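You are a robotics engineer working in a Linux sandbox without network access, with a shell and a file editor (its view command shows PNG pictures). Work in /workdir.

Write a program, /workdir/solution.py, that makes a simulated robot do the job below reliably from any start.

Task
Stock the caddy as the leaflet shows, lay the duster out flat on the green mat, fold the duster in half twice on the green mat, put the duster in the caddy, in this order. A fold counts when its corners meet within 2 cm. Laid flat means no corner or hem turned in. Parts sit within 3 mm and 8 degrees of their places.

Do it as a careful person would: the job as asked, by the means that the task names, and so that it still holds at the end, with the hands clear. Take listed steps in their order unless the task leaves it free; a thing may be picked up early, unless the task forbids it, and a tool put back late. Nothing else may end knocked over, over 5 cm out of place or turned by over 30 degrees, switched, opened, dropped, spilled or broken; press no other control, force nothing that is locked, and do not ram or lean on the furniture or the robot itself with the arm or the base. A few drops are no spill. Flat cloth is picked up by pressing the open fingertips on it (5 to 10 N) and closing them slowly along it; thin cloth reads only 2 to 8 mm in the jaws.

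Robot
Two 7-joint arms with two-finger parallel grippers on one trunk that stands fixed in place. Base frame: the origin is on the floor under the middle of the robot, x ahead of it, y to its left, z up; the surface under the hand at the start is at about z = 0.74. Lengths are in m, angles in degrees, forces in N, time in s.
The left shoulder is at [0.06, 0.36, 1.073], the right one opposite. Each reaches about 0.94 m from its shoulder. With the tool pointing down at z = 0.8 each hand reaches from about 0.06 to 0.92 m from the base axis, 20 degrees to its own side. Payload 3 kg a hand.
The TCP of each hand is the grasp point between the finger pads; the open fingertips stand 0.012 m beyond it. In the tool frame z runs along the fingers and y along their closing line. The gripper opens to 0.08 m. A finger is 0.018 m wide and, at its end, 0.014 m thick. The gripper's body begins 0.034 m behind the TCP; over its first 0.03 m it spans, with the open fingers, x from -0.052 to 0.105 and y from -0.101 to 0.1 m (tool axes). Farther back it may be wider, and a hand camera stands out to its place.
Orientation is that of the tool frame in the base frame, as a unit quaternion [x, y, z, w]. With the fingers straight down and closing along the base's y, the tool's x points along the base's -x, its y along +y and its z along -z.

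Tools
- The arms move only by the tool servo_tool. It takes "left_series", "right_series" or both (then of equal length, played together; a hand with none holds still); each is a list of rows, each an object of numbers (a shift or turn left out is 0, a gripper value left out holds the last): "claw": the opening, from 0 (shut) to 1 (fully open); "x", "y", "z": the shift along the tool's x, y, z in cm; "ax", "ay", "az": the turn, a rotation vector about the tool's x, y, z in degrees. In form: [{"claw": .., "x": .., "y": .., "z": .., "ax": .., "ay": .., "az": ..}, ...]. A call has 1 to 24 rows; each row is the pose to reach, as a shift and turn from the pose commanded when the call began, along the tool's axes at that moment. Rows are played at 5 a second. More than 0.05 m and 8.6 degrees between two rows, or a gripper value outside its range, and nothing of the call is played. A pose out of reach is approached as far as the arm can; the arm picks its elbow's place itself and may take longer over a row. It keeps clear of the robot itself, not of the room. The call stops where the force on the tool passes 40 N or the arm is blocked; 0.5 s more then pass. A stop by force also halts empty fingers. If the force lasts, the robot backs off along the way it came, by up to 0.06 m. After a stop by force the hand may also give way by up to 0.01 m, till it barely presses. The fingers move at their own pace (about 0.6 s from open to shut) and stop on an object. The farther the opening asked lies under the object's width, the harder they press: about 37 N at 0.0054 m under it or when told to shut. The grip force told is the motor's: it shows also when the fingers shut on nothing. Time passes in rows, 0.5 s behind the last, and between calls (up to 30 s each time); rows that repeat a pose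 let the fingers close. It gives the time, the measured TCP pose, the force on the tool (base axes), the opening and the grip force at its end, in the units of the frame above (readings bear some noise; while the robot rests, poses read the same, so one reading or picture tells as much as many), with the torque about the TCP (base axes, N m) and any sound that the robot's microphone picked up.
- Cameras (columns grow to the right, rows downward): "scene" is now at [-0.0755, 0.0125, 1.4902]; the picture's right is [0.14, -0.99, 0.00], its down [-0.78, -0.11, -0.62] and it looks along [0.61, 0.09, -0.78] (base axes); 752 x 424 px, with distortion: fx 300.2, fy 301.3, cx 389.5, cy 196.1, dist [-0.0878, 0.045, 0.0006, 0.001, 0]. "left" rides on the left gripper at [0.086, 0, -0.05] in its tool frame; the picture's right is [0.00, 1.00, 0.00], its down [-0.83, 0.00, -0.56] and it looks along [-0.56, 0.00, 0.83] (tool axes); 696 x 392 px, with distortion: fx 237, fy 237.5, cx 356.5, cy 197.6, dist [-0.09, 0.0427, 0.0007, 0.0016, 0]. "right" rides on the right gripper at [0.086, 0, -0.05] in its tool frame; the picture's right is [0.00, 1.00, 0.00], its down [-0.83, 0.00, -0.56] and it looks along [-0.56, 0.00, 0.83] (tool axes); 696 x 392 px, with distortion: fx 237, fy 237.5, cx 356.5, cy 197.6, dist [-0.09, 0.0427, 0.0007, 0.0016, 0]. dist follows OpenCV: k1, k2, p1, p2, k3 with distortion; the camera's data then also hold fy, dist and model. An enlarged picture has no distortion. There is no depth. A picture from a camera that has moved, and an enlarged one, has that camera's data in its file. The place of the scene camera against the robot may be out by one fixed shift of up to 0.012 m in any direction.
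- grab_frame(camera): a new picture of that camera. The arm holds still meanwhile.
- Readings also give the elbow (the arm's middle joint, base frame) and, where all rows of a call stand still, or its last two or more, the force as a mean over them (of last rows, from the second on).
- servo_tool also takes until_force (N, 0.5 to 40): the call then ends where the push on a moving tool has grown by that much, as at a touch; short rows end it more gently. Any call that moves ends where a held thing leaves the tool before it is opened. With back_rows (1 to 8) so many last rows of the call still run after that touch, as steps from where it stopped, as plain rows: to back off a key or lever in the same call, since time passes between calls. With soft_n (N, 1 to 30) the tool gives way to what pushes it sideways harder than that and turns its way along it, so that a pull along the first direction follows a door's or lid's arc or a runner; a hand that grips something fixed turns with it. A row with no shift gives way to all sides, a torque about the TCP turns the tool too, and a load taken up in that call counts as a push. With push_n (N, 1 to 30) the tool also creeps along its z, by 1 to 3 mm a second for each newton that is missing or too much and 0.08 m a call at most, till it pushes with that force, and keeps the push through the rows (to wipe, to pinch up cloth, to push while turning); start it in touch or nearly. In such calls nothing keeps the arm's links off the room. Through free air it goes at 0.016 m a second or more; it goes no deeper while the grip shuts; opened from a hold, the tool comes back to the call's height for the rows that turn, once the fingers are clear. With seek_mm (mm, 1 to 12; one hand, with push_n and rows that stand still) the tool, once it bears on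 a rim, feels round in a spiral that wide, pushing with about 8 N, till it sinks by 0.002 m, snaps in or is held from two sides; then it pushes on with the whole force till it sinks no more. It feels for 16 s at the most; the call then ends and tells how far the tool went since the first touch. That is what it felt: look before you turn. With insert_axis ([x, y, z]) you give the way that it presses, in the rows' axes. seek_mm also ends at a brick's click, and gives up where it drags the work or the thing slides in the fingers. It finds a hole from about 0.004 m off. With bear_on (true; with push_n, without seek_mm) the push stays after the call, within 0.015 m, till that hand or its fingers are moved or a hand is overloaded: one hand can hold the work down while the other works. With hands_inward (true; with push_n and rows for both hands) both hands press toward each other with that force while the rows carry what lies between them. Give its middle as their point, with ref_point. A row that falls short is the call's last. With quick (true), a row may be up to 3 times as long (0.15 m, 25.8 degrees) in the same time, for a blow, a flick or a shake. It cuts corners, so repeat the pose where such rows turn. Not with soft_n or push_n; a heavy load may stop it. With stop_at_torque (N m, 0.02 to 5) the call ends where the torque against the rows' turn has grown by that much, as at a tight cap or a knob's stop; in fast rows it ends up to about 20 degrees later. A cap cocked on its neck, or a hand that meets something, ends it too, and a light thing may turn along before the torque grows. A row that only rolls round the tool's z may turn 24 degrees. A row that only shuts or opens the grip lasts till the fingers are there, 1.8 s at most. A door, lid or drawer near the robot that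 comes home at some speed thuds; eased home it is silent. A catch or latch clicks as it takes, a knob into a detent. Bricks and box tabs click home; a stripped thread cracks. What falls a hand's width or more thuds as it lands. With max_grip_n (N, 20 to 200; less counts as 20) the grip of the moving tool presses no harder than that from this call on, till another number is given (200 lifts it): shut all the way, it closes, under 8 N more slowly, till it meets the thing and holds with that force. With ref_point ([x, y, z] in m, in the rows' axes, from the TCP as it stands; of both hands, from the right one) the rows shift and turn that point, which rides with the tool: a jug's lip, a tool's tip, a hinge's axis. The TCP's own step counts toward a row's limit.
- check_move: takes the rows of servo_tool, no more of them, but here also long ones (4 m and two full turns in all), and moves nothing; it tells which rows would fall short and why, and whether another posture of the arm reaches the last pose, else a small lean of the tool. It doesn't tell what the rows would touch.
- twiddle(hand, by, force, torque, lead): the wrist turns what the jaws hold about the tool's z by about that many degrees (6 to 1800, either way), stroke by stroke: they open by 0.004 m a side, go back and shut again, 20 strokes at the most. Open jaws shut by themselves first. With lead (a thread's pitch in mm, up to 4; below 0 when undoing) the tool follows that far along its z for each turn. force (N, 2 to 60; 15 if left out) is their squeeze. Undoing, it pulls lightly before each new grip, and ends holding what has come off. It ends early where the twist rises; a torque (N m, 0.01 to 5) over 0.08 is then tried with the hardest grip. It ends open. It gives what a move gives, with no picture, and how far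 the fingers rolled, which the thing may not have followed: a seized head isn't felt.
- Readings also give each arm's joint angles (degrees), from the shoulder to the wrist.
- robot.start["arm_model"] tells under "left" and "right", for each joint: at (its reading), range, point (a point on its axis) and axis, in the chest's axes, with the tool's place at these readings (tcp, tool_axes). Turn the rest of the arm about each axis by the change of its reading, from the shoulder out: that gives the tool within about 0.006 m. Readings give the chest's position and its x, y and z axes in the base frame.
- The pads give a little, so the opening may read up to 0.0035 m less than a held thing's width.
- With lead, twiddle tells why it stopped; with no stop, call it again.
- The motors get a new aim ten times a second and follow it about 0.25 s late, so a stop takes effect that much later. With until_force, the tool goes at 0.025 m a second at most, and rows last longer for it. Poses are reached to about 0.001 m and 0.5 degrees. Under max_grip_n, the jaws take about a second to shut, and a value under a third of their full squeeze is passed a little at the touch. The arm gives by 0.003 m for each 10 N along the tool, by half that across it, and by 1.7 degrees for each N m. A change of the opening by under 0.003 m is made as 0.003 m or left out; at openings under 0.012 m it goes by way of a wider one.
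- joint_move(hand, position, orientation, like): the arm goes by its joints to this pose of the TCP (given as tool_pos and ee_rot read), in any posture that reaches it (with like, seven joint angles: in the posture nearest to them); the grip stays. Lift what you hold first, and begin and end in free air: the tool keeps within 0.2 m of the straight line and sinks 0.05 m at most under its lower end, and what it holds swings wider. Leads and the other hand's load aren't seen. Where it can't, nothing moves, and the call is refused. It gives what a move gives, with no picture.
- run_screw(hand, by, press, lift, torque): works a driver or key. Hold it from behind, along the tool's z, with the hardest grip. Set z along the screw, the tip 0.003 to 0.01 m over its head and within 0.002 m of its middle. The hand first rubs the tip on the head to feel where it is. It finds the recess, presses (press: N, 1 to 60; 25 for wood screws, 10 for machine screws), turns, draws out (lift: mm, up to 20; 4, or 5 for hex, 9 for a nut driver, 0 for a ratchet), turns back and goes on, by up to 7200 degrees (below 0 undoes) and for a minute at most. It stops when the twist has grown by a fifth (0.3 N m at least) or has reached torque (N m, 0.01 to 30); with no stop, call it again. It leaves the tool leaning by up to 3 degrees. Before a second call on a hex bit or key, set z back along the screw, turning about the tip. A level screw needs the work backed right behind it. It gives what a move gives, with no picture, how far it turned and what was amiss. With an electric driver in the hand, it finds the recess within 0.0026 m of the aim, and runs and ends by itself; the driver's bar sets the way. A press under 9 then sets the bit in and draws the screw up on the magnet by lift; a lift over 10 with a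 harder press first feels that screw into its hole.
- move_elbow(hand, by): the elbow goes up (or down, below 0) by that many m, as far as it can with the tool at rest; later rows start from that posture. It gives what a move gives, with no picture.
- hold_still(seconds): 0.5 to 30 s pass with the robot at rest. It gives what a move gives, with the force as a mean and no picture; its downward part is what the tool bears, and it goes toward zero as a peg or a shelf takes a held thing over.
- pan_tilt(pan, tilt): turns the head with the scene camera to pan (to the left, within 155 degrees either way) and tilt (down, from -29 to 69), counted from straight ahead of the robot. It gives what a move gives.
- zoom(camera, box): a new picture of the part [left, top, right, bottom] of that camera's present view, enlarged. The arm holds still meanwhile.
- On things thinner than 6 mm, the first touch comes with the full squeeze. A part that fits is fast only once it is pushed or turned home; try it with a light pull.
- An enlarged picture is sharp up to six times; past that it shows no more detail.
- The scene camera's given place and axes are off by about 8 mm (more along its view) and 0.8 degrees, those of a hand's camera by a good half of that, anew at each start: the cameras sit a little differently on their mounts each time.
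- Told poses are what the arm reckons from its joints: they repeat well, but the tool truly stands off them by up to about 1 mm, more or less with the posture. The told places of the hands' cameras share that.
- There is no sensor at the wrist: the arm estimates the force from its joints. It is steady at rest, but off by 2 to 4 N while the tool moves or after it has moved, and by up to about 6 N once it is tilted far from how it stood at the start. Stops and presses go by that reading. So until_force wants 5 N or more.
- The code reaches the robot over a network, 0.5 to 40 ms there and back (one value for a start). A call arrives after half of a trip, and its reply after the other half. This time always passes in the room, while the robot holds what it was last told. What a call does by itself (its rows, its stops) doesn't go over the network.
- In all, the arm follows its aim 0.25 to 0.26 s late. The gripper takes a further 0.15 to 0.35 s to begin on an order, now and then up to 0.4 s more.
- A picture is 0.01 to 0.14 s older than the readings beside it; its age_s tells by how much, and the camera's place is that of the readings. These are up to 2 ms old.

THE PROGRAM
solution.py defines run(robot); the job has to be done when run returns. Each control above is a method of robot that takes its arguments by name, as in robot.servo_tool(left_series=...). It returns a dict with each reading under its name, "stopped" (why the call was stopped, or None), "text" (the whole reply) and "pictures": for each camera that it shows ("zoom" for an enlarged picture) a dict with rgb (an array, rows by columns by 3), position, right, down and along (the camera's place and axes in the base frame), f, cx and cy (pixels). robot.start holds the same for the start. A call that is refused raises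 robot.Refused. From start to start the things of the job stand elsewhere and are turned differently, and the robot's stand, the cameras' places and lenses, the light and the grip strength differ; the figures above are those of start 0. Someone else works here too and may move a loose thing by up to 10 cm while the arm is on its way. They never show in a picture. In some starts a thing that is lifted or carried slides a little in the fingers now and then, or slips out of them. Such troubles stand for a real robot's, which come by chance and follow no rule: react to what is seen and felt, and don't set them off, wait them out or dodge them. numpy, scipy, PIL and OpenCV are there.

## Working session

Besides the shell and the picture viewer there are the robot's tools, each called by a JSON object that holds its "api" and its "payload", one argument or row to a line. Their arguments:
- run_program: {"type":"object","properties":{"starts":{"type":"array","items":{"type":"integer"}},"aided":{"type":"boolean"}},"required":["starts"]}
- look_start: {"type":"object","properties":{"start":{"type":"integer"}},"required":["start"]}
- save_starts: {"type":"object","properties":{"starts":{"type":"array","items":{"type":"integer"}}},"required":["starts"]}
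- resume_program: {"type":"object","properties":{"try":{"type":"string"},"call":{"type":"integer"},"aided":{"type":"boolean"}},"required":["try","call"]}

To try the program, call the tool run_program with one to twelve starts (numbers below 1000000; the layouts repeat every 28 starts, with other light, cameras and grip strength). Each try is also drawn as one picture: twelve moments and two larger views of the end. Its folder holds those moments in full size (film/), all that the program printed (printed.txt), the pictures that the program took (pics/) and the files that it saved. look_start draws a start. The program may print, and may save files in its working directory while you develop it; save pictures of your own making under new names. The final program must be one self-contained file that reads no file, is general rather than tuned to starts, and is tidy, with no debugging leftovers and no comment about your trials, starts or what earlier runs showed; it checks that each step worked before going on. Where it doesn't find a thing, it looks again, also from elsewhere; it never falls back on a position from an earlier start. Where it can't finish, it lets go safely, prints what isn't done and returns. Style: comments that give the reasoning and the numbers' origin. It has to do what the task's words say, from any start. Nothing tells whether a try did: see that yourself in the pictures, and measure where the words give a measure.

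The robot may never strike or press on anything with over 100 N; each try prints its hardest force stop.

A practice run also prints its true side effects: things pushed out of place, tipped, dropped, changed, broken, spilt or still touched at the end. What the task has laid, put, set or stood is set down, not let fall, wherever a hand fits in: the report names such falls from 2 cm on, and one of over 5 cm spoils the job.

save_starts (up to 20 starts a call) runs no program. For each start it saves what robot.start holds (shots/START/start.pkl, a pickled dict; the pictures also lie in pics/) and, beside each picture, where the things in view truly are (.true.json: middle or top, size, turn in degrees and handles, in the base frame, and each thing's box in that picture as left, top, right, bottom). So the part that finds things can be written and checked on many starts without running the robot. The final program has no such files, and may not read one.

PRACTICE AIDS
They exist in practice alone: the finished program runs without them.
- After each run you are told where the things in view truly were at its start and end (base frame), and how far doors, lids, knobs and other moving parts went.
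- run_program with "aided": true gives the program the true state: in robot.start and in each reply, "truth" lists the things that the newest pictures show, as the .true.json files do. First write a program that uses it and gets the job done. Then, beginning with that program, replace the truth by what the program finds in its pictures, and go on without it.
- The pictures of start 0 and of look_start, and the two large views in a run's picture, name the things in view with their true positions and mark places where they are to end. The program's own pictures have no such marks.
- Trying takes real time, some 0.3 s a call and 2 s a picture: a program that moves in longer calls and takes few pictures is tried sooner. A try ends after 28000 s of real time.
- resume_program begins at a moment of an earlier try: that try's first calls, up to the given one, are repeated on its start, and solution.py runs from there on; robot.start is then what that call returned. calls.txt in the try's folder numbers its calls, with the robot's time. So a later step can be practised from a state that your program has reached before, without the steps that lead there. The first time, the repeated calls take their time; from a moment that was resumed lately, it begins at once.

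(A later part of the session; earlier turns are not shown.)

```bash
cd /workdir; cat mk.sh; for f in dev/dbg.py dev/k0.py dev/s5.py dev/w1.py dev/w2.py dev/w4.py dev/offline.py dev/pe.py; do echo "=== $f"; cat $f; done; cat dev/variants.txt
```

```text
#!/bin/bash
# usage: mk.sh [dev files...]  -> solution.py
cd /workdir; cat src/*.py "$@" > solution.py; mkdir -p /tmp/chk; cd /tmp/chk
python3 - <<'PY'
import runpy, builtins, ast, symtable
g = runpy.run_path('/workdir/solution.py'); src = open('/workdir/solution.py').read()
def walk(t):
    for s in t.get_symbols():
        if s.is_global() and s.is_referenced() and s.get_name() not in g and not hasattr(builtins, s.get_name()): print('UNDEFINED', t.get_name(), s.get_name())
    for c in t.get_children(): walk(c)
walk(symtable.symtable(src, 'solution.py', 'exec')); print('built', src.count('\n'), 'lines; run' if 'run' in g else 'lines; NO run')
PY
=== dev/dbg.py

# ======================================================================= development only
import pickle, time
np.set_printoptions(precision=4, suppress=True, linewidth=200)
LOG = open("log.txt", "w", buffering=1)
T0 = time.time()
def log(*a): print(*a, file=LOG)
_call = Rig.call
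def call(self, name, **k):
    r = _call(self, name, **k)
    self.n = getattr(self, "n", 0) + 1
    if r.get("truth"): self.truth = r["truth"]
    if r.get("stopped") or "short" in r.get("text", ""):
        log("   call", self.n, name, "|", " ".join(l for l in r.get("text", r["stopped"]).split("\n") if not l.startswith(("left_", "right_", "t:", "chest", "head", "left joints", "right joints", "stops so")))[:150], [(h, (self.pose(h)[0] * 1000).round().tolist(), self.force(h).round().tolist()) for h in HANDS if h + "_series" in k])
    return r
Rig.call = call
VIEWS = []
_view = Rig.view
def view(self, camera, picture):
    v = _view(self, camera, picture)
    VIEWS.append(dict(camera=camera, picture=picture, origin=self.origin.copy(), axes=self.axes.copy(), mounts=dict(self.mounts), grey=self.greys[camera],
                      truth=getattr(self, "truth", None), last={k: x for k, x in self.last.items() if k not in ("pictures", "truth", "text")}, tag=getattr(self, "tag", "")))
    return v
Rig.view = view
def dump(): pickle.dump(VIEWS, open("views.pkl", "wb"))
def thing(rig, n):
    for t in getattr(rig, "truth", None) or []:
        if t["name"] == n: return t
def T(rig, p): return (np.array(p) - rig.origin) @ rig.axes
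def corners(rig): return T(rig, thing(rig, "duster")["own_corners"])
def gaps(rig, tag):
    t = thing(rig, "duster")
    if t is None: return log(tag, "no truth")
    K = corners(rig); log(tag, "open", t["lies_open"], "top %.3f" % (t["top_z"] - .74), (K * 1000).round().astype(int).tolist(), "gaps", [int(1000 * length(K[i] - K[j])) for i in range(4) for j in range(i)])
def state(rig, h, tag=""):
    L = rig.last; log(tag, "t", L["t"], "real %.0f" % (time.time() - T0), h, rig.pose(h)[0], "F", rig.force(h).round(1), "w", L[h + "_width"], "g", L[h + "_grip_force"], "q", L[h + "_joint angles"])
def resumed(robot, start):
    s0 = pickle.load(open("/workdir/shots/%d/start.pkl" % (start % 28), "rb"))
    if "arm_model" not in robot.start:
        r = robot.hold_still(seconds=0.5)
        class Wrap:
            def __getattr__(s, n): return getattr(robot, n)
        w = Wrap(); w.start = dict(r, arm_model=s0["arm_model"], pictures=s0["pictures"]); return w
    return robot
=== dev/k0.py
# cloth-only development: the caddy is not stocked, but the planner treats it as stocked
SHOTS = []
def tile(im, tag):
    s = min(300 / im.shape[1], 300 / im.shape[0]); im = cv2.resize(im, None, fx=s, fy=s, interpolation=cv2.INTER_AREA)
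    cv2.putText(im, tag, (3, 14), 0, .45, (0, 0, 0), 3); cv2.putText(im, tag, (3, 14), 0, .45, (0, 255, 255), 1); SHOTS.append(im)
    cv2.imwrite("t%02d.jpg" % len(SHOTS), im); return im
def marks(im, P, col, r=2, text=None):
    for k, p in enumerate(P):
        u = (int((0.25 - (p[1] - CEN[1]) ) * 600), int((0.25 - (p[0] - CEN[0])) * 600)); cv2.circle(im, u, r, col, -1 if r < 4 else 1)
        if text: cv2.putText(im, str(k), (u[0] + 4, u[1] - 3), 0, .4, col, 1)
CEN = [0.06, 0.0]
_shape_in = shape_in
LAST = {}
def shape_in(view, *a):
    LAST["view"] = view; return _shape_in(view, *a)
_look = Duster.look
def look(self, expected):
    rig = self.rig; rig.tag = "top"; s = _look(self, expected); rig.tag = ""; VIEWS[-1]["held"] = self.held
    CEN[:] = [0.05, 0.0] if s.middle[1] < 0.2 and s.middle[0] < 0.2 else s.middle
    rgb, seen = LAST["view"].colours(level_grid(CEN, 0.25, 0.004, 1 / 600)); im = np.ascontiguousarray((rgb * seen[..., None]).astype(np.uint8)[::-1, ::-1, ::-1])
    t = thing(rig, "duster"); LAST["K"] = corners(rig) if t else None
    if t: marks(im, corners(rig), (255, 0, 0), 2, True)
    log("%6.1f" % rig.last["t"], "call", rig.n, "LOOK area %.3f" % (s.area / SIDE ** 2), "mid", (s.middle * 1000).round(), "sides", (s.lengths * 1000).round(), "short", (s.shortfalls * 1000).round(), "real %.0f" % (time.time() - T0))
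    gaps(rig, "        truth")
    LAST["im"] = tile(im, "%d c%d a%.2f o%s" % (len(SHOTS) + 1, rig.n, s.area / SIDE ** 2, t and t["lies_open"])); return s
Duster.look = look
_take = Duster.take
def take(self, grips, hands):
    for g, (h, _, _) in zip(grips, hands): marks(LAST["im"], [g.point], (0, 0, 255) if h == "right" else (0, 255, 0), 5)
    cv2.imwrite("t%02d.jpg" % len(SHOTS), LAST["im"])
    r = _take(self, grips, hands); rig = self.rig
    log("%6.1f" % rig.last["t"], "call", rig.n, "take", r, [(h, (g.point * 1000).round().tolist(), "slide" if g.edge else "tip", round(rig.opening(h) * 1000, 1)) for g, (h, _, _) in zip(grips, hands)]); return r
Duster.take = take
_pl = Duster.plan_lay
def pl(self, grips, outcome, span):
    t = time.process_time(); r = _pl(self, grips, outcome, span)
    if r[0] < 1e9 or len(grips) == 2: log("        plan", len(grips), "span %.3f->%.3f" % (length(grips[0].point - grips[-1].point), span), "KITE" if outcome is KITE else "TRI" if outcome is TRIANGLE else "SQUARE", "cost %.1f" % r[0], r[1] and (r[1][0], r[1][2].round(3).tolist(), round(float(r[1][3]), 1)), "cpu %.1f" % (time.process_time() - t))
    return r
Duster.plan_lay = pl
_pf = Duster.fold
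def pf(self, choices, *a):
    costs = self.rate([[stations(grip, steps) for grip, steps in moves] for moves, _, _ in choices])[0]
    log("        plan fold", [(int(i), choices[i][1][-1].round(1).tolist(), round(float(costs[i]), 1), round(float(choices[i][2]), 1)) for i in np.argsort(costs + [c[2] for c in choices])[:3]]); return _pf(self, choices, *a)
Duster.fold = pf
_lg = Duster.let_go
def lg(self, strokes, *a):
    log("        let go", "span %.3f" % length(self.rig.pose("left")[0] - self.rig.pose("right")[0]) if len(strokes) == 2 else "", [(h, round(self.rig.opening(h) * 1000, 1), (self.rig.pose(h)[0] * 1000).round().tolist()) for h in strokes]); return _lg(self, strokes, *a)
Duster.let_go = lg
_pinch = Duster.pinch
def pinch(self, hand, grip, low):
    r = _pinch(self, hand, grip, low); rig = self.rig
    log("        pinch", hand, r, "w %.1f z %.1f" % (1000 * rig.opening(hand), 1000 * rig.pose(hand)[0][2]), "F", rig.force(hand).round(), "open %.0f" % (1000 * grip.opening)); return r
Duster.pinch = pinch
def cloth_setup(robot):
    rig = Rig(robot); find_table(rig)
    hand = min(HANDS, key=lambda h: length(rig.arms[h].shoulder[:2] - [0.05, 0.33])); rig.park(other(hand))
    views = calibrate(rig, hand, True); log("fine", rig.origin, heading(rig.axes[:, 0]), rig.mounts[hand])
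    s = Stocking(rig, hand); s.seated = list(PARTS); s.set_caddy(caddy_in(views) or Caddy([0.01, 0.306], 0)); v = look_from(rig, [hand], [0.15, 0.3, 0], 0.42); lf = leaflet_in(views + [v]); log("leaflet", lf and lf.centre); rig.solids["leaflet"] = lf or rig.solids["leaflet"]
    rig.solids["unseen"] = block([0.15, 0.47], [0.2, 0.56], 0.1)
    rig.park(hand); calibrate(rig, other(hand), False); log("second", rig.mounts[other(hand)])
    pickle.dump(dict(origin=rig.origin, axes=rig.axes, mounts=rig.mounts, greys=rig.greys, caddy=(s.caddy.middle, s.caddy.turn), leaflet=vars(rig.solids['leaflet']), hand=hand, start={k: v for k, v in robot.start.items() if k != "pictures"}), open("setup.pkl", "wb"))
    return rig, s
def cloth_resume(robot, run):
    d = pickle.load(open("/workdir/runs/%s/setup.pkl" % run, "rb")); r = robot.hold_still(seconds=0.5)
    class Wrap:
        def __getattr__(s, n): return getattr(robot, n)
    w = Wrap(); w.start = dict(r, arm_model=d["start"]["arm_model"]); rig = Rig(w); rig.n = 1
    rig.set_frame(d["origin"], d["axes"]); rig.mounts, rig.greys = d["mounts"], d["greys"]; keep_out(rig)
    s = Stocking(rig, d["hand"]); s.seated = list(PARTS); s.set_caddy(Caddy(*d["caddy"])); rig.solids["unseen"] = block([0.15, 0.47], [0.2, 0.56], 0.1)
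    rig.solids["leaflet"] = Solid(**d["leaflet"]); pickle.dump(d, open("setup.pkl", "wb"))
    return rig, s

_c3 = Rig.call
def c3(self, name, **k):
    r = _c3(self, name, **k)
    if "meet the other arm" in r.get("text", ""): log("        model gap %.3f" % arms_apart(*(self.arms[h].balls(self.joints(h)) for h in HANDS))[0][0], [((self.pose(h)[0] * 1000).round().tolist(), self.last[h + "_joint angles"]) for h in HANDS])
    return r
Rig.call = c3
_tips = Shape.tips
def tips(self, held):
    out = _tips(self, held); K = LAST.get("K")
    if K is not None: log("        tips", [((t.point * 1000).round().astype(int).tolist(), round(float(t.chance), 2), "c%d:%d" % (np.argmin(np.linalg.norm(K[:, :2] - t.point, axis=1)), 1000 * np.linalg.norm(K[:, :2] - t.point, axis=1).min())) for t in sorted(out, key=lambda t: -t.chance)[:5]])
    return out
Shape.tips = tips
=== dev/s5.py
TRUTH = {}
NAMES = [p.name for p in PARTS]
_c2 = Rig.call
def call2(self, name, **k):
    r = _c2(self, name, **k)
    for t in r.get("truth") or []:
        if t["name"] in NAMES + ["duster"]: TRUTH[t["name"]] = t
        if t["name"] == "caddy" and "top" in t: TRUTH["caddy"] = t
    return r
Rig.call = call2
def tinfo(rig, placed):
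    t = TRUTH.get(placed.part.name)
    return "" if t is None else "err %s tilt %s" % (((placed.point(stature(placed.part) / 2) - T(rig, t["centre"])) * 1000).round(1), t.get("tilt"))
def show(r, rig): return "%s score %.2f up %s %s" % ((r.foot * 1000).round(), r.score, r.upright(), tinfo(rig, r)) if isinstance(r, Placed) else r
def traced(name):
    f = getattr(Stocking, name)
    def g(self, *a, **k):
        rig = self.rig; who = getattr(a[0], "part", a[0]).name if a and name != "look_over" else ""
        if name != "best_place": rig.tag = name + " " + who
        r = f(self, *a, **k); extra = ""
        if name == "measure":
            h = self.in_hand(); p = rig.pose(self.hand)[0]; t = TRUTH.get(who); c = TRUTH.get("caddy")
            extra = "foot-hole %s tilt %.1f grip %.1f %s" % (((h.foot - self.caddy.hole(h.part)) * 1000).round(1), np.degrees(np.arccos(min(1, h.axes[2, 2]))), 1000 * (p[2] - h.foot[2] - h.part.grip), tinfo(rig, h))
        log("%6.1f" % rig.last["t"], name, who, "->", show(r, rig), extra); return r
    setattr(Stocking, name, g)
for n in "survey search best_place approach grasp measure insert check_seat stand_up put_down".split(): traced(n)
_fih = find_in_hand
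def find_in_hand(e, v, R, d):
    r = _fih(e, v, R, d); log("        in hand score %.2f moved" % r.score, ((r.foot - e.foot) * 1000).round(1), "turned %.1f" % angle_between(r.axes, e.axes)); return r
=== dev/w1.py
import os
def variant():
    for i in range(1000):
        try: os.mkdir("/workdir/ctr/%d" % i); return i
        except FileExistsError: pass
DEV = dict(cap=850, scap=420, lenient=False, stock=True)
def noted(name):
    f = getattr(Duster, name)
    def g(self, *a):
        log("        " + name, *a); return f(self, *a)
    setattr(Duster, name, g)
for name in ("smooth", "peel", "put_away", "iron"): noted(name)
_reach = Duster.reach
def reach_(self, *a, **k):
    r = _reach(self, *a, **k)
    if r is None: log("        no reach")
    return r
Duster.reach = reach_
_spread = Duster.spread
def spread_(self):
    if self.rig.last["t"] > DEV["cap"]: raise Unfinished("time cap")
    return _spread(self)
Duster.spread = spread_
def stack(d, tag):
    if not thing(d.rig, "duster"): return
    K = corners(d.rig) * 1000; D = K[:, None] - K; u, v = d.creases; A = K[d.order]
    log("RESULT %s gap %d (%d) " % (tag, np.linalg.norm(D, axis=2).max(), np.linalg.norm(D[..., :2], axis=2).max()) + ' '.join('(%d,%d,z%d)' % ((a - A[0])[:2] @ u, (a - A[0])[:2] @ v, a[2]) for a in A), "area %.3f" % (d.shape.area / SIDE ** 2), (d.shape.lengths * 1000).round().astype(int).tolist(), (d.shape.shortfalls * 1000).round().astype(int).tolist())
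_lf = Duster.lay_flat
def lf(self):
    _lf(self); log("FLAT", self.rig.n)
    if thing(self.rig, "duster"): F = corners(self.rig)[:, :2]; self.F = F - F.mean(0)
Duster.lay_flat = lf
_f0 = Duster.fold
def f0(self, *a):
    n = self.creases; r = _f0(self, *a)
    if self.creases is not n:
        if len(n) < 2: log("FOLD%d" % len(self.creases), self.rig.n, self.creases[-1])
        if len(n) == 1 and hasattr(self, "F"):
            u, v = self.creases; self.order = np.argsort([(3 if p @ u > 0 else 2) if p @ v > 0 else (0 if p @ u > 0 else 1) for p in self.F])
        if len(n): stack(self, "fold2" if len(n) == 1 else "stow")
    return r
Duster.fold = f0
_pat = Duster.pat
def pat(self):
    _pat(self)
    if hasattr(self, "order"): stack(self, "  pat")
Duster.pat = pat
_neat = Duster.neat
def neat(self, *a):
    r = _neat(self, *a)
    if not r: log("RESULT NOT NEAT", a, "area %.3f" % (self.shape.area / SIDE ** 2), (self.shape.lengths * 1000).round())
    return r or DEV["lenient"]
Duster.neat = neat
_srun = Stocking.run
def srun(self):
    try:
        if not DEV["stock"]: raise Unfinished("skipped")
        _srun(self); log("STOCKED t %.0f" % self.rig.last["t"])
    except Unfinished as e:
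        log("STOCKING FAILED", e); print("stocking failed:", e)
        if len(self.rig.loads[self.hand]): self.put_down(self.held.part)
        if self.caddy is None: self.survey()
        self.seated = list(PARTS); self.set_caddy(self.caddy)
Stocking.run = srun
_appr = Stocking.approach
def appr(self, placed):
    if self.rig.last["t"] > DEV["scap"]: raise Unfinished("time cap")
    return _appr(self, placed)
Stocking.approach = appr
_cal = calibrate
def calibrate(rig, hand, move_mat):
    r = _cal(rig, hand, move_mat); log("fine" if move_mat else "second", rig.origin, heading(rig.axes[:, 0]), rig.mounts[hand]); return r
_run = run
def run(robot):
    try:
        lines = open("/workdir/dev/variants.txt").read().strip().split("\n"); V = variant() % len(lines); log("VARIANT", V, lines[V]); v = eval("dict(%s)" % lines[V]); DEV.update(v)
        for t in robot.start.get("truth") or []:
            if t["name"] in NAMES: TRUTH[t["name"]] = t
        _run(robot)
    finally: dump(); log("real %.0f" % (time.time() - T0))
=== dev/w2.py

# experiments: several hoists of the folded duster on the mat, then into the tray
DEV.update(trials=[], drop=[], cloth=True)
_drun = Duster.run
def drun(self):
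    if DEV["cloth"]: _drun(self)
Duster.run = drun
# induced slips: the named parts are let fall on their way to the hole
import random
_ins = Stocking.insert
def ins(self, part):
    rig, hand = self.rig, self.hand
    if part.name.split()[-1] in DEV["drop"] or part.name.split()[0] in DEV["drop"]:
        DEV["drop"] = [n for n in DEV["drop"] if n not in part.name.split()[:1] + part.name.split()[-1:]]
        R, posture = self.grips[1]; goal = (self.caddy.hole(part) + (self.SLIDE + 0.005) * UP - R @ self.held.foot, R)
        path = rig.route(hand, goal, posture, rig.opening(hand))[0]; k = random.randint(2, 10); p, S = path[k]
        log("        route top %.3f" % max(p[2] for p, _ in path))
        rig.glide({hand: path[:k] + [(p, spin(random.choice((-25, 25)), S[:, 1]) @ S)]}, 0.1); rig.set_opening([hand], 0.06); rig.set_opening([hand], 0)
        log("DROPPED", part.name, (rig.pose(hand)[0] * 1000).round())
    return _ins(self, part)
Stocking.insert = ins
traced("pick_up")
_c4 = Rig.call
def c4(self, name, **k):
    r = _c4(self, name, **k)
    if "seek_mm" in k: log("        SEEK", " ".join(l for l in r.get("text", "").split("\n") if not l.startswith(("left_", "right_", "t:", "chest", "head", "left joints", "right joints", "stops so")))[:300], r["stopped"])
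    return r
Rig.call = c4
=== dev/w4.py

# close views of the loose corners; another round after each stow
DEV.update(again=False, top=0.085, speed=0.07, close=True, extra=0.005)
def closeups(d, tag):
    try: closeups_(d, tag)
    except Exception as e: log('closeups failed', repr(e))
def closeups_(d, tag):
    if not DEV["close"] or len(d.creases) != 2: return
    rig, s, (u, v) = d.rig, d.shape, d.creases
    c = s.corners[np.argmin(s.corners @ (u + v))]; out = unit(-u - v); target = at(c - 0.012 * out, 0.01)
    pts = [target + [x, y, z] for x in (-.035, .035) for y in (-.035, .035) for z in (-0.006, 0.012)]
    if s.view is None: return
    rig.tag = tag + " down"; rig.zoom(rig.look(s.view.camera), pts); VIEWS[-1]["creases"] = (u, v, c)
    rig.tag = tag + " oblique"
    view = look_from(rig, HANDS, target, 0.25, sides=heading(out) + np.arange(-45, 46, 15), leans=(-28, -20, -10), opening=FULL_OPENING)
    rig.zoom(view, pts); VIEWS[-1]["creases"] = (u, v, c); rig.tag = ""
_pat4 = Duster.pat
def pat4(self):
    _pat4(self)
    if _neat(self, SIDE / 2, 0.008): closeups(self, "mat")
Duster.pat = pat4
def neat4(self, long, leeway=0.0):
    if not _neat(self, long, leeway): log("RESULT NOT NEAT", long, leeway, "area %.3f" % (self.shape.area / SIDE ** 2), (self.shape.lengths * 1000).round())
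    return _neat(self, long, leeway + DEV["extra"])
Duster.neat = neat4
_pa = Duster.put_away
def pa(self):
    r = _pa(self); log("RESULT put away", r, "t %.0f" % self.rig.last["t"])
    if r: closeups(self, "tray")
    if r and DEV["again"] and self.rig.last["t"] < DEV["cap"] - 350:
        self.look(self.shape.middle); return False
    return r
Duster.put_away = pa
_f4 = Duster.fold
def f4(self, choices, speed, *a):
    if len(self.creases) == 2:
        speed = DEV["speed"]
        choices = [([(g, [(xy, z + DEV["top"] - 0.085 if z > 0.079 else z, t) for xy, z, t in steps]) for g, steps in moves], c, p) for moves, c, p in choices]
    return _f4(self, choices, speed, *a)
Duster.fold = f4
_iron4 = Duster.iron
def iron4(self):
    _iron4(self)
    if self.creases: log("FOLD1 ironed", self.creases[-1])
Duster.iron = iron4
=== dev/offline.py
import sys,pickle,os; sys.path[:0]=['/workdir','/workdir/dev']
os.chdir('/tmp'); import solution as S; os.chdir('/workdir')
import numpy as np, cv2
from solution import *
def truth_frame(n):
    import json,glob
    for f in glob.glob('/workdir/shots/%d/pics/*.true.json'%(n%28)):
        for t in json.load(open(f))['things']:
            if t['name']=='green mat': return np.array(t['top'])-[0,0,0.002], spin(t['yaw']-90)
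def load(run): return pickle.load(open('/workdir/runs/%s/views.pkl'%run,'rb'))
def mkview(d,frame=None,mount=None,grey=None):
    o,A=frame or (d['origin'],d['axes']); p=d['picture']
    pos=A.T@(p['position']-o); ax=A.T@np.stack([p[k] for k in('right','down','along')],1)
    if d['camera'] in HANDS:
        m=d['mounts'][d['camera']] if mount is None else mount
        pos,ax=pos+ax@m[:3],ax@Rotation.from_rotvec(m[3:]).as_matrix()
    return View(d['camera'],p,pos,ax,np.array(grey if grey is not None else d.get('grey',[135.,142,145])),d['last'].get(d['camera']+'_width',0))
def bgr(v): return np.ascontiguousarray(np.clip(v.rgb if hasattr(v,'rgb') else v,0,255).astype(np.uint8)[:,:,::-1])
def dots(im,v,P,col=(0,0,255),r=1,k=1):
    for u in v.pixels(np.reshape(P,(-1,3)))[0]:
        if abs(u).max()<5000: cv2.circle(im,(int((u[0]+.5)*k*16-8),int((u[1]+.5)*k*16-8)),r*16,col,-1,cv2.LINE_AA,4)
def sheet(ims,cols,path='/workdir/view/m.png'):
    h=max(i.shape[0] for i in ims); w=max(i.shape[1] for i in ims); rows=-(-len(ims)//cols); out=np.zeros((h*rows,w*cols,3),np.uint8)
    for k,i in enumerate(ims): out[k//cols*h:k//cols*h+i.shape[0],k%cols*w:k%cols*w+i.shape[1]]=i
    cv2.imwrite(path,out)
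def label(im,t): cv2.putText(im,str(t),(3,14),0,0.45,(0,0,0),3); cv2.putText(im,str(t),(3,14),0,0.45,(0,255,255),1); return im
=== dev/pe.py
import sys,re,glob,cv2,numpy as np
# tiles round each peel: before, after, after the next move
rows=[]; want=sys.argv[1]
for run in sys.argv[2:]:
    for d in sorted(glob.glob('runs/%s_start*' % run), key=lambda s: int(s.split('start')[1])):
        L=open(d+'/log.txt').read().split('\n'); n=0; areas={}; peels=[]
        for l in L:
            m=re.search(r'LOOK area ([\d.]+)',l)
            if m: n+=1; areas[n]=float(m.group(1))
            if l.strip()=='peel': peels.append(n)
        for n in peels:
            if n+2 in areas and (areas[n+2]<0.6)==(want=='bad'):
                ims=[cv2.imread(d+'/t%02d.jpg'%k) for k in (n,n+1,n+2)]
                if all(i is not None for i in ims):
                    r=np.hstack([cv2.resize(i,(300,300)) for i in ims]); cv2.putText(r,d[5:],(3,290),0,.5,(0,255,255),1); rows.append(r)
rows=rows[:12]; rows+= [rows[0]*0]*(len(rows)%2); print(len(rows))
cv2.imwrite('view/m.png',np.vstack([np.hstack(rows[i:i+2]) for i in range(0,len(rows),2)]))
stock=False, cap=1150, again=True, top=0.075
stock=False, cap=1150, again=True, top=0.095
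stock=False, cap=1150, again=True, top=0.065
stock=False, cap=1150, again=True, top=0.085
```

```bash
cd /workdir; sed -n 338,400p src/65_duster.py; python3 dev/seq.py 085; python3 dev/pe.py good 085 084 083 082 081
```

```text
    def lay(self, grips, hands, place, outcome, widest):
        """Lift the duster, draw the hands apart till it is taut, and lay it down in one drawn-out
        move. Returns where it should lie."""
        rig, onward = self.rig, way(place[0])
        if not self.take(grips, hands):
            return self.shape.middle

        def stretch(first, last, slack=0.0):
            return closer({hand: path[first:last] for hand, path, _ in hands}, slack)

        # If one hand loses it high up, the other still lays it down, drawn out.
        lifted = self.carry(stretch(1, 4), 0.15, ease=4, rest=4)
        if not lifted and (rig.pose(hands[0][0])[0][2] < 0.15 or all(self.has_cloth(hand) for hand, _, _ in hands)):
            self.put_back(hands)
            self.misses += 2
            return self.shape.middle
        slack = 0.0
        if len(hands) == 2:
            rig.glide(stretch(3, 5), 0.012, ease=1, until_force=5)
            slack = max(0.0, min(outcome.span, widest) - length(rig.pose("left")[0] - rig.pose("right")[0]))
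        self.carry(stretch(5, None, slack), 0.11, ease=3)
        self.held, self.outcome, self.creases = np.array([rig.pose(hand)[0][:2] for hand, _, _ in hands]), outcome, []
        self.setbacks += outcome is SQUARE or self.setbacks % 3 == 2
        self.let_go([hand for hand, _, _ in hands], hem_stroke(onward, 0.01) if outcome is SQUARE else [at(0.037 * onward, 0)] if outcome is KITE else [])
        return place[2]

    # Mending it where it lies.

    def reach(self, points, closings, opening, rest=0):
        """Take a hand along these (xy, z) with the first of the closing lines that comes easily.
        Returns the hand, or None if neither can."""
        rig, points = self.rig, [(points[0][0], SKIM + 0.08), (points[0][0], SKIM + 0.012), *points]
        costs, picks = self.rate([[[station(xy, z, line) for xy, z in points]] for line in closings], opening)
        best = np.argmin(costs + 0.3 * np.arange(len(costs)))
        (hand, path, posture), = picks[best]
        if costs[best] > self.LIMIT or not rig.travel(hand, path[0], posture, opening=opening):
            return None
        rig.glide({hand: path[1:2]}, 0.15)
        rig.glide({hand: path[2:]}, 0.04, ease=1, rest=rest)
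        return hand

    def leave(self, hand):
        if hand:
            p, R = self.rig.pose(hand)
            self.rig.glide({hand: [(at(p, SKIM + 0.08), R)]}, 0.12)

    def smooth(self):
        """Stroke outwards, just over the cloth, wherever a hem or a corner may lie turned in on top."""
        shape, low = self.shape, SKIM - 0.0005
        for k in np.flatnonzero(shape.lengths < SIDE - 0.003):
            along, missing = unit(shape.sides[k]), SIDE + 0.005 - shape.lengths[k]
            for corner, outward in ((shape.corners[k], -along), (shape.corners[k - 3], along)):
                edge = corner + 0.05 * leftward(along)
                ends = [(edge - (missing + 0.02) * outward, low), (edge + (missing + 0.01) * outward, low)]
                self.leave(self.reach(ends, heading(outward) + np.array([90, 65, 115, 40, 140]), 0.06))
        for k in np.flatnonzero(shape.shortfalls > 0.0085):
            corner, outward = shape.corners[k], unit(shape.corners[k] - shape.middle)
            ends = [(corner - (2 * shape.shortfalls[k] + 0.03) * outward, low), (corner + 0.008 * outward, low)]
            self.leave(self.reach(ends, heading(outward) + np.array([0, 30, -30, 60, -60, 90]), 0.002))

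    def iron(self):
        """Loose corners curl up where they have been in the jaws or been dragged, and would turn in at
        the next fold. The shut fingertips stroke each of them outwards and press it down."""
085_start28 33 Kx 33 Kx 34 K 48 T* 51 pe 47 S 76 H 96 sm 101 sm 102 102 H 102 sm 102 ir 103 FLAT 622
085_start31 33 K 50 T 50 pe 48 S 98 sm 99 H 101 ir 103 FLAT 435
085_start34 32 K 36 T 50 pe 45 S 75 H 100 sm 102 ir 104 103 FLAT 415
085_start37 34 K* 45 T 55 S 87 sm 90 sm 90 H 104 ir 105 FLAT 405
085_start38 35 K 43 T 54 S 53 pe 44 S 51 S 64 K 60 T 61 S 101 sm 102 ir 104 103 FLAT 642
085_start39 35 K 59 T* 49 pe 41 S 44 S 100 sm 100 101 H 101 sm 102 ir 104 FLAT 524
085_start42 38 K 66 T 52 pe 44 S 101 sm 101 102 ir 103 102 103 FLAT 355
085_start44 31 K 57 T 53 pe 46 S 50 S* 98 sm 99 sm 98 H 99 sm 102 ir 104 FLAT 622
085_start47 31 K 55 T 49 pe 46 S 98 sm 101 sm 101 ir 102 FLAT 387
085_start52 36 K* 65 T* 52 pe 45 Sx 42 S* 42 Sx 40 S 44 K 73 T 59 S 60 S* 58 K 50 T 51 pe 44 S 50 T* 47 pe 43 S* 49 K 49 T* 49 pe 41 -- 1143
085_start54 34 Kx 34 K 43 T 48 pe 46 S 102 sm 102 ir 103 FLAT 307
085_start55 31 K 49 T 47 pe 46 S 93 sm 103 sm 103 104 105 ir 105 FLAT 383Traceback (most recent call last):
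  File "/workdir/dev/pe.py", line 6, in <module>
    L=open(d+'/log.txt').read().split('\n'); n=0; areas={}; peels=[]
      ~~~~^^^^^^^^^^^^^^
FileNotFoundError: [Errno 2] No such file or directory: 'runs/083_start61/log.txt'
```

View /workdir/view/m.png

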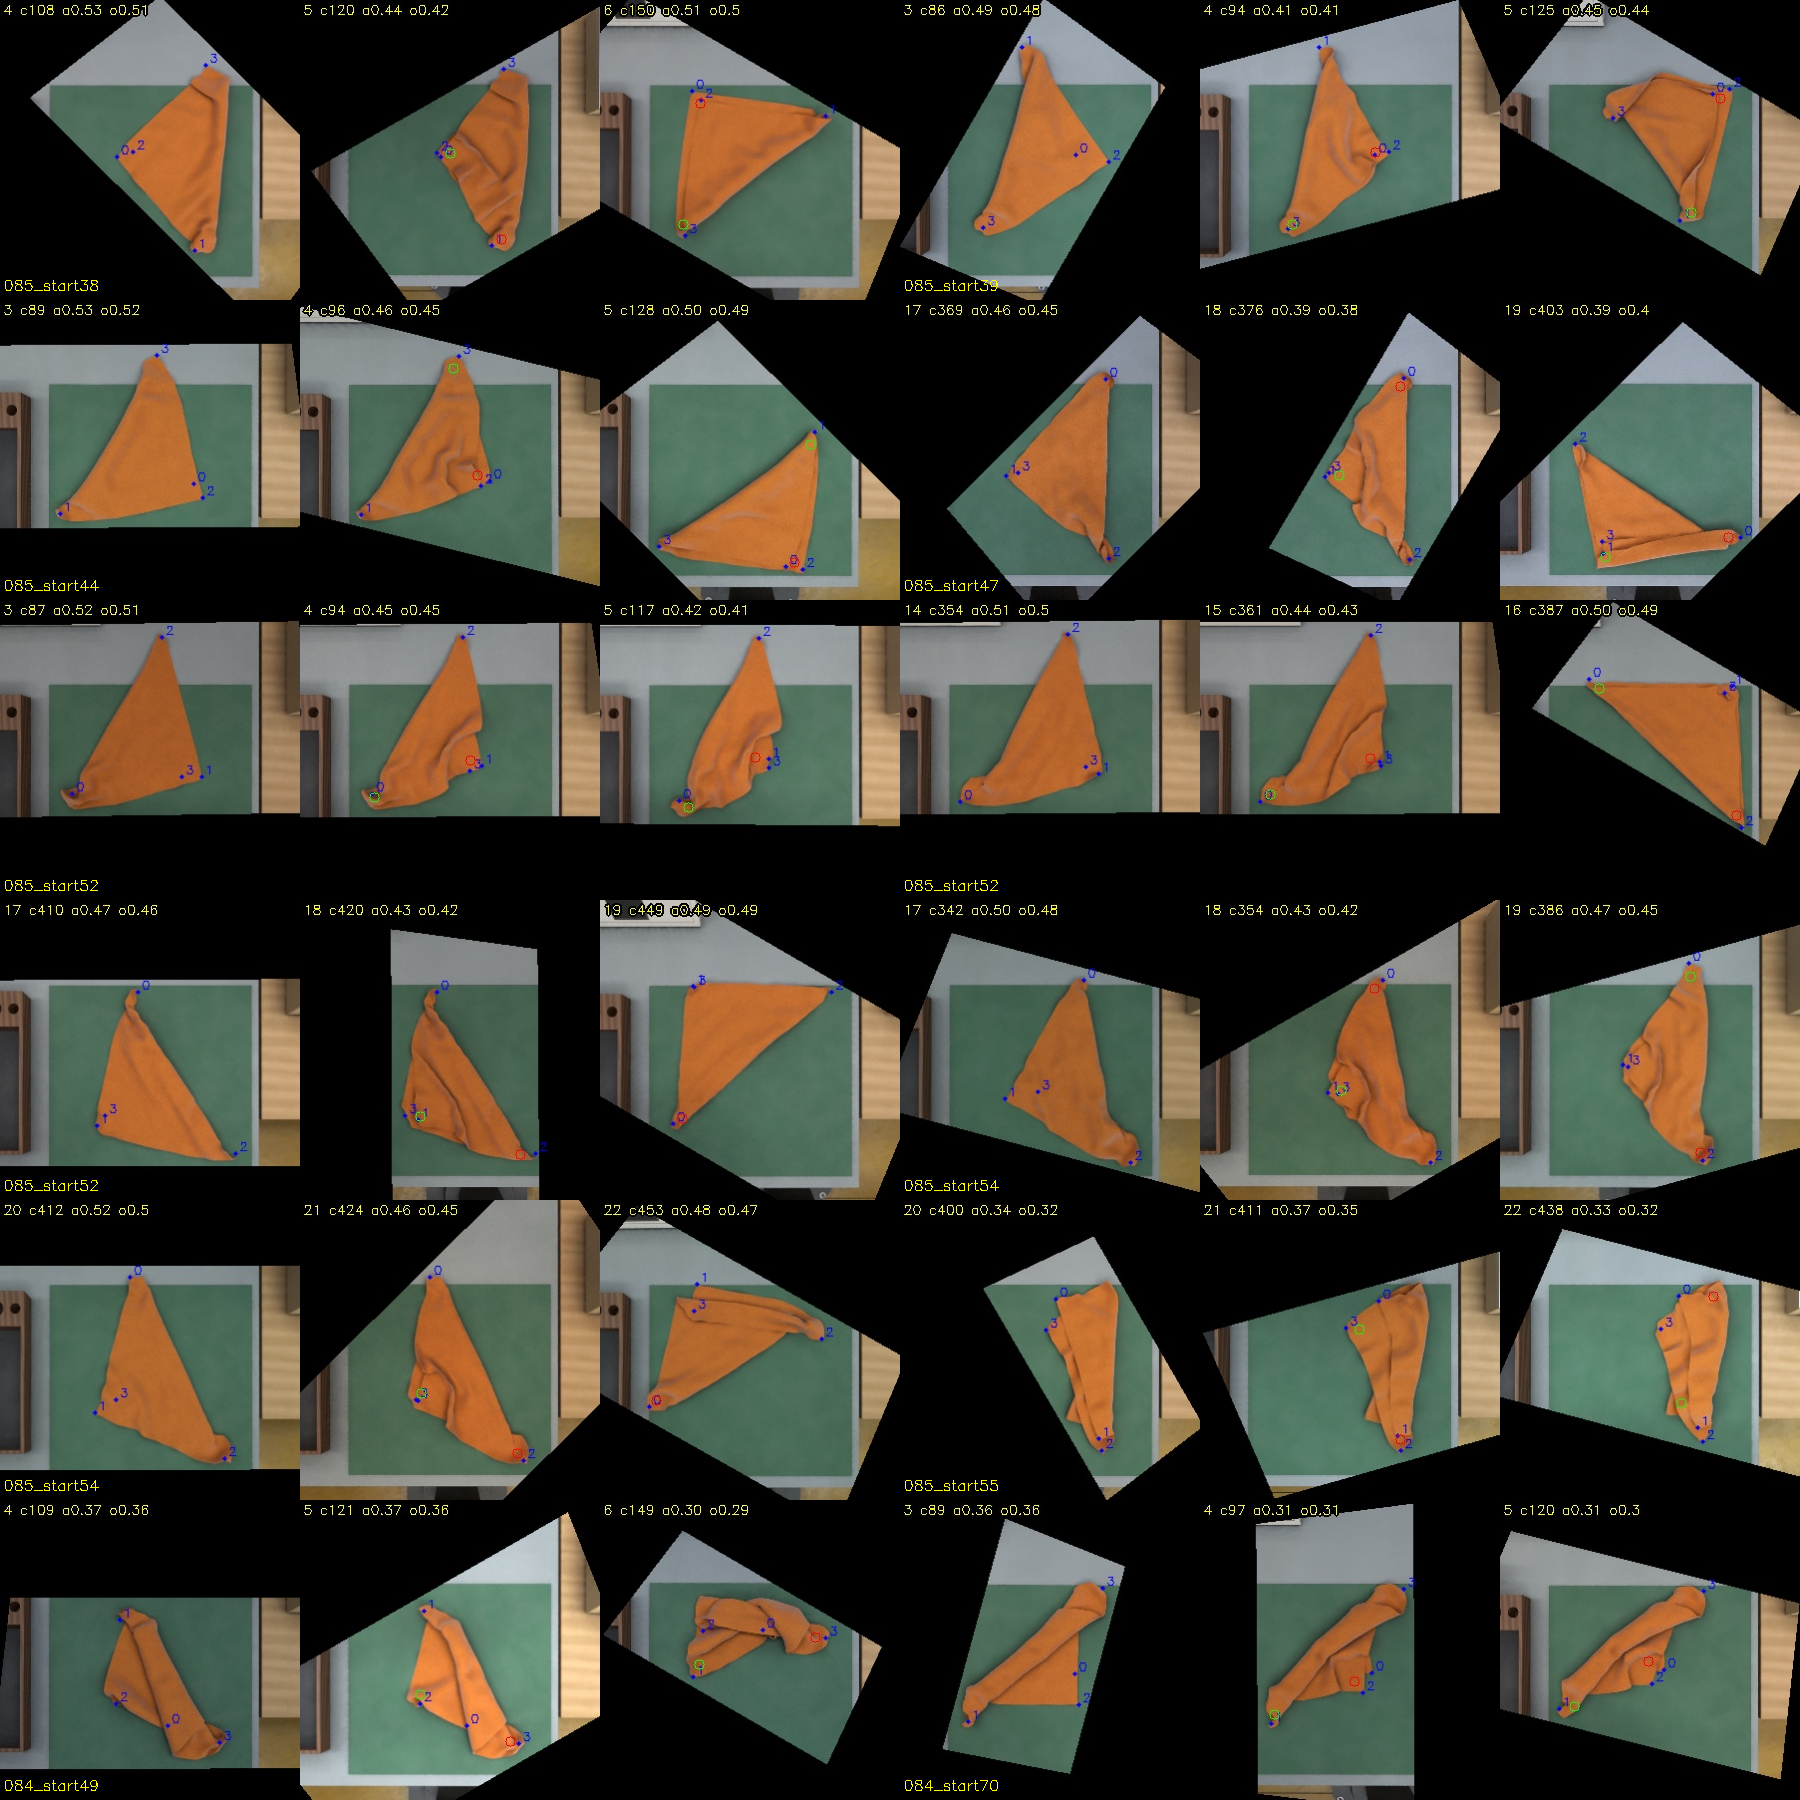

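```bash
cd /workdir; python3 dev/pe.py good 085 084 082 081
```

```text
12
```

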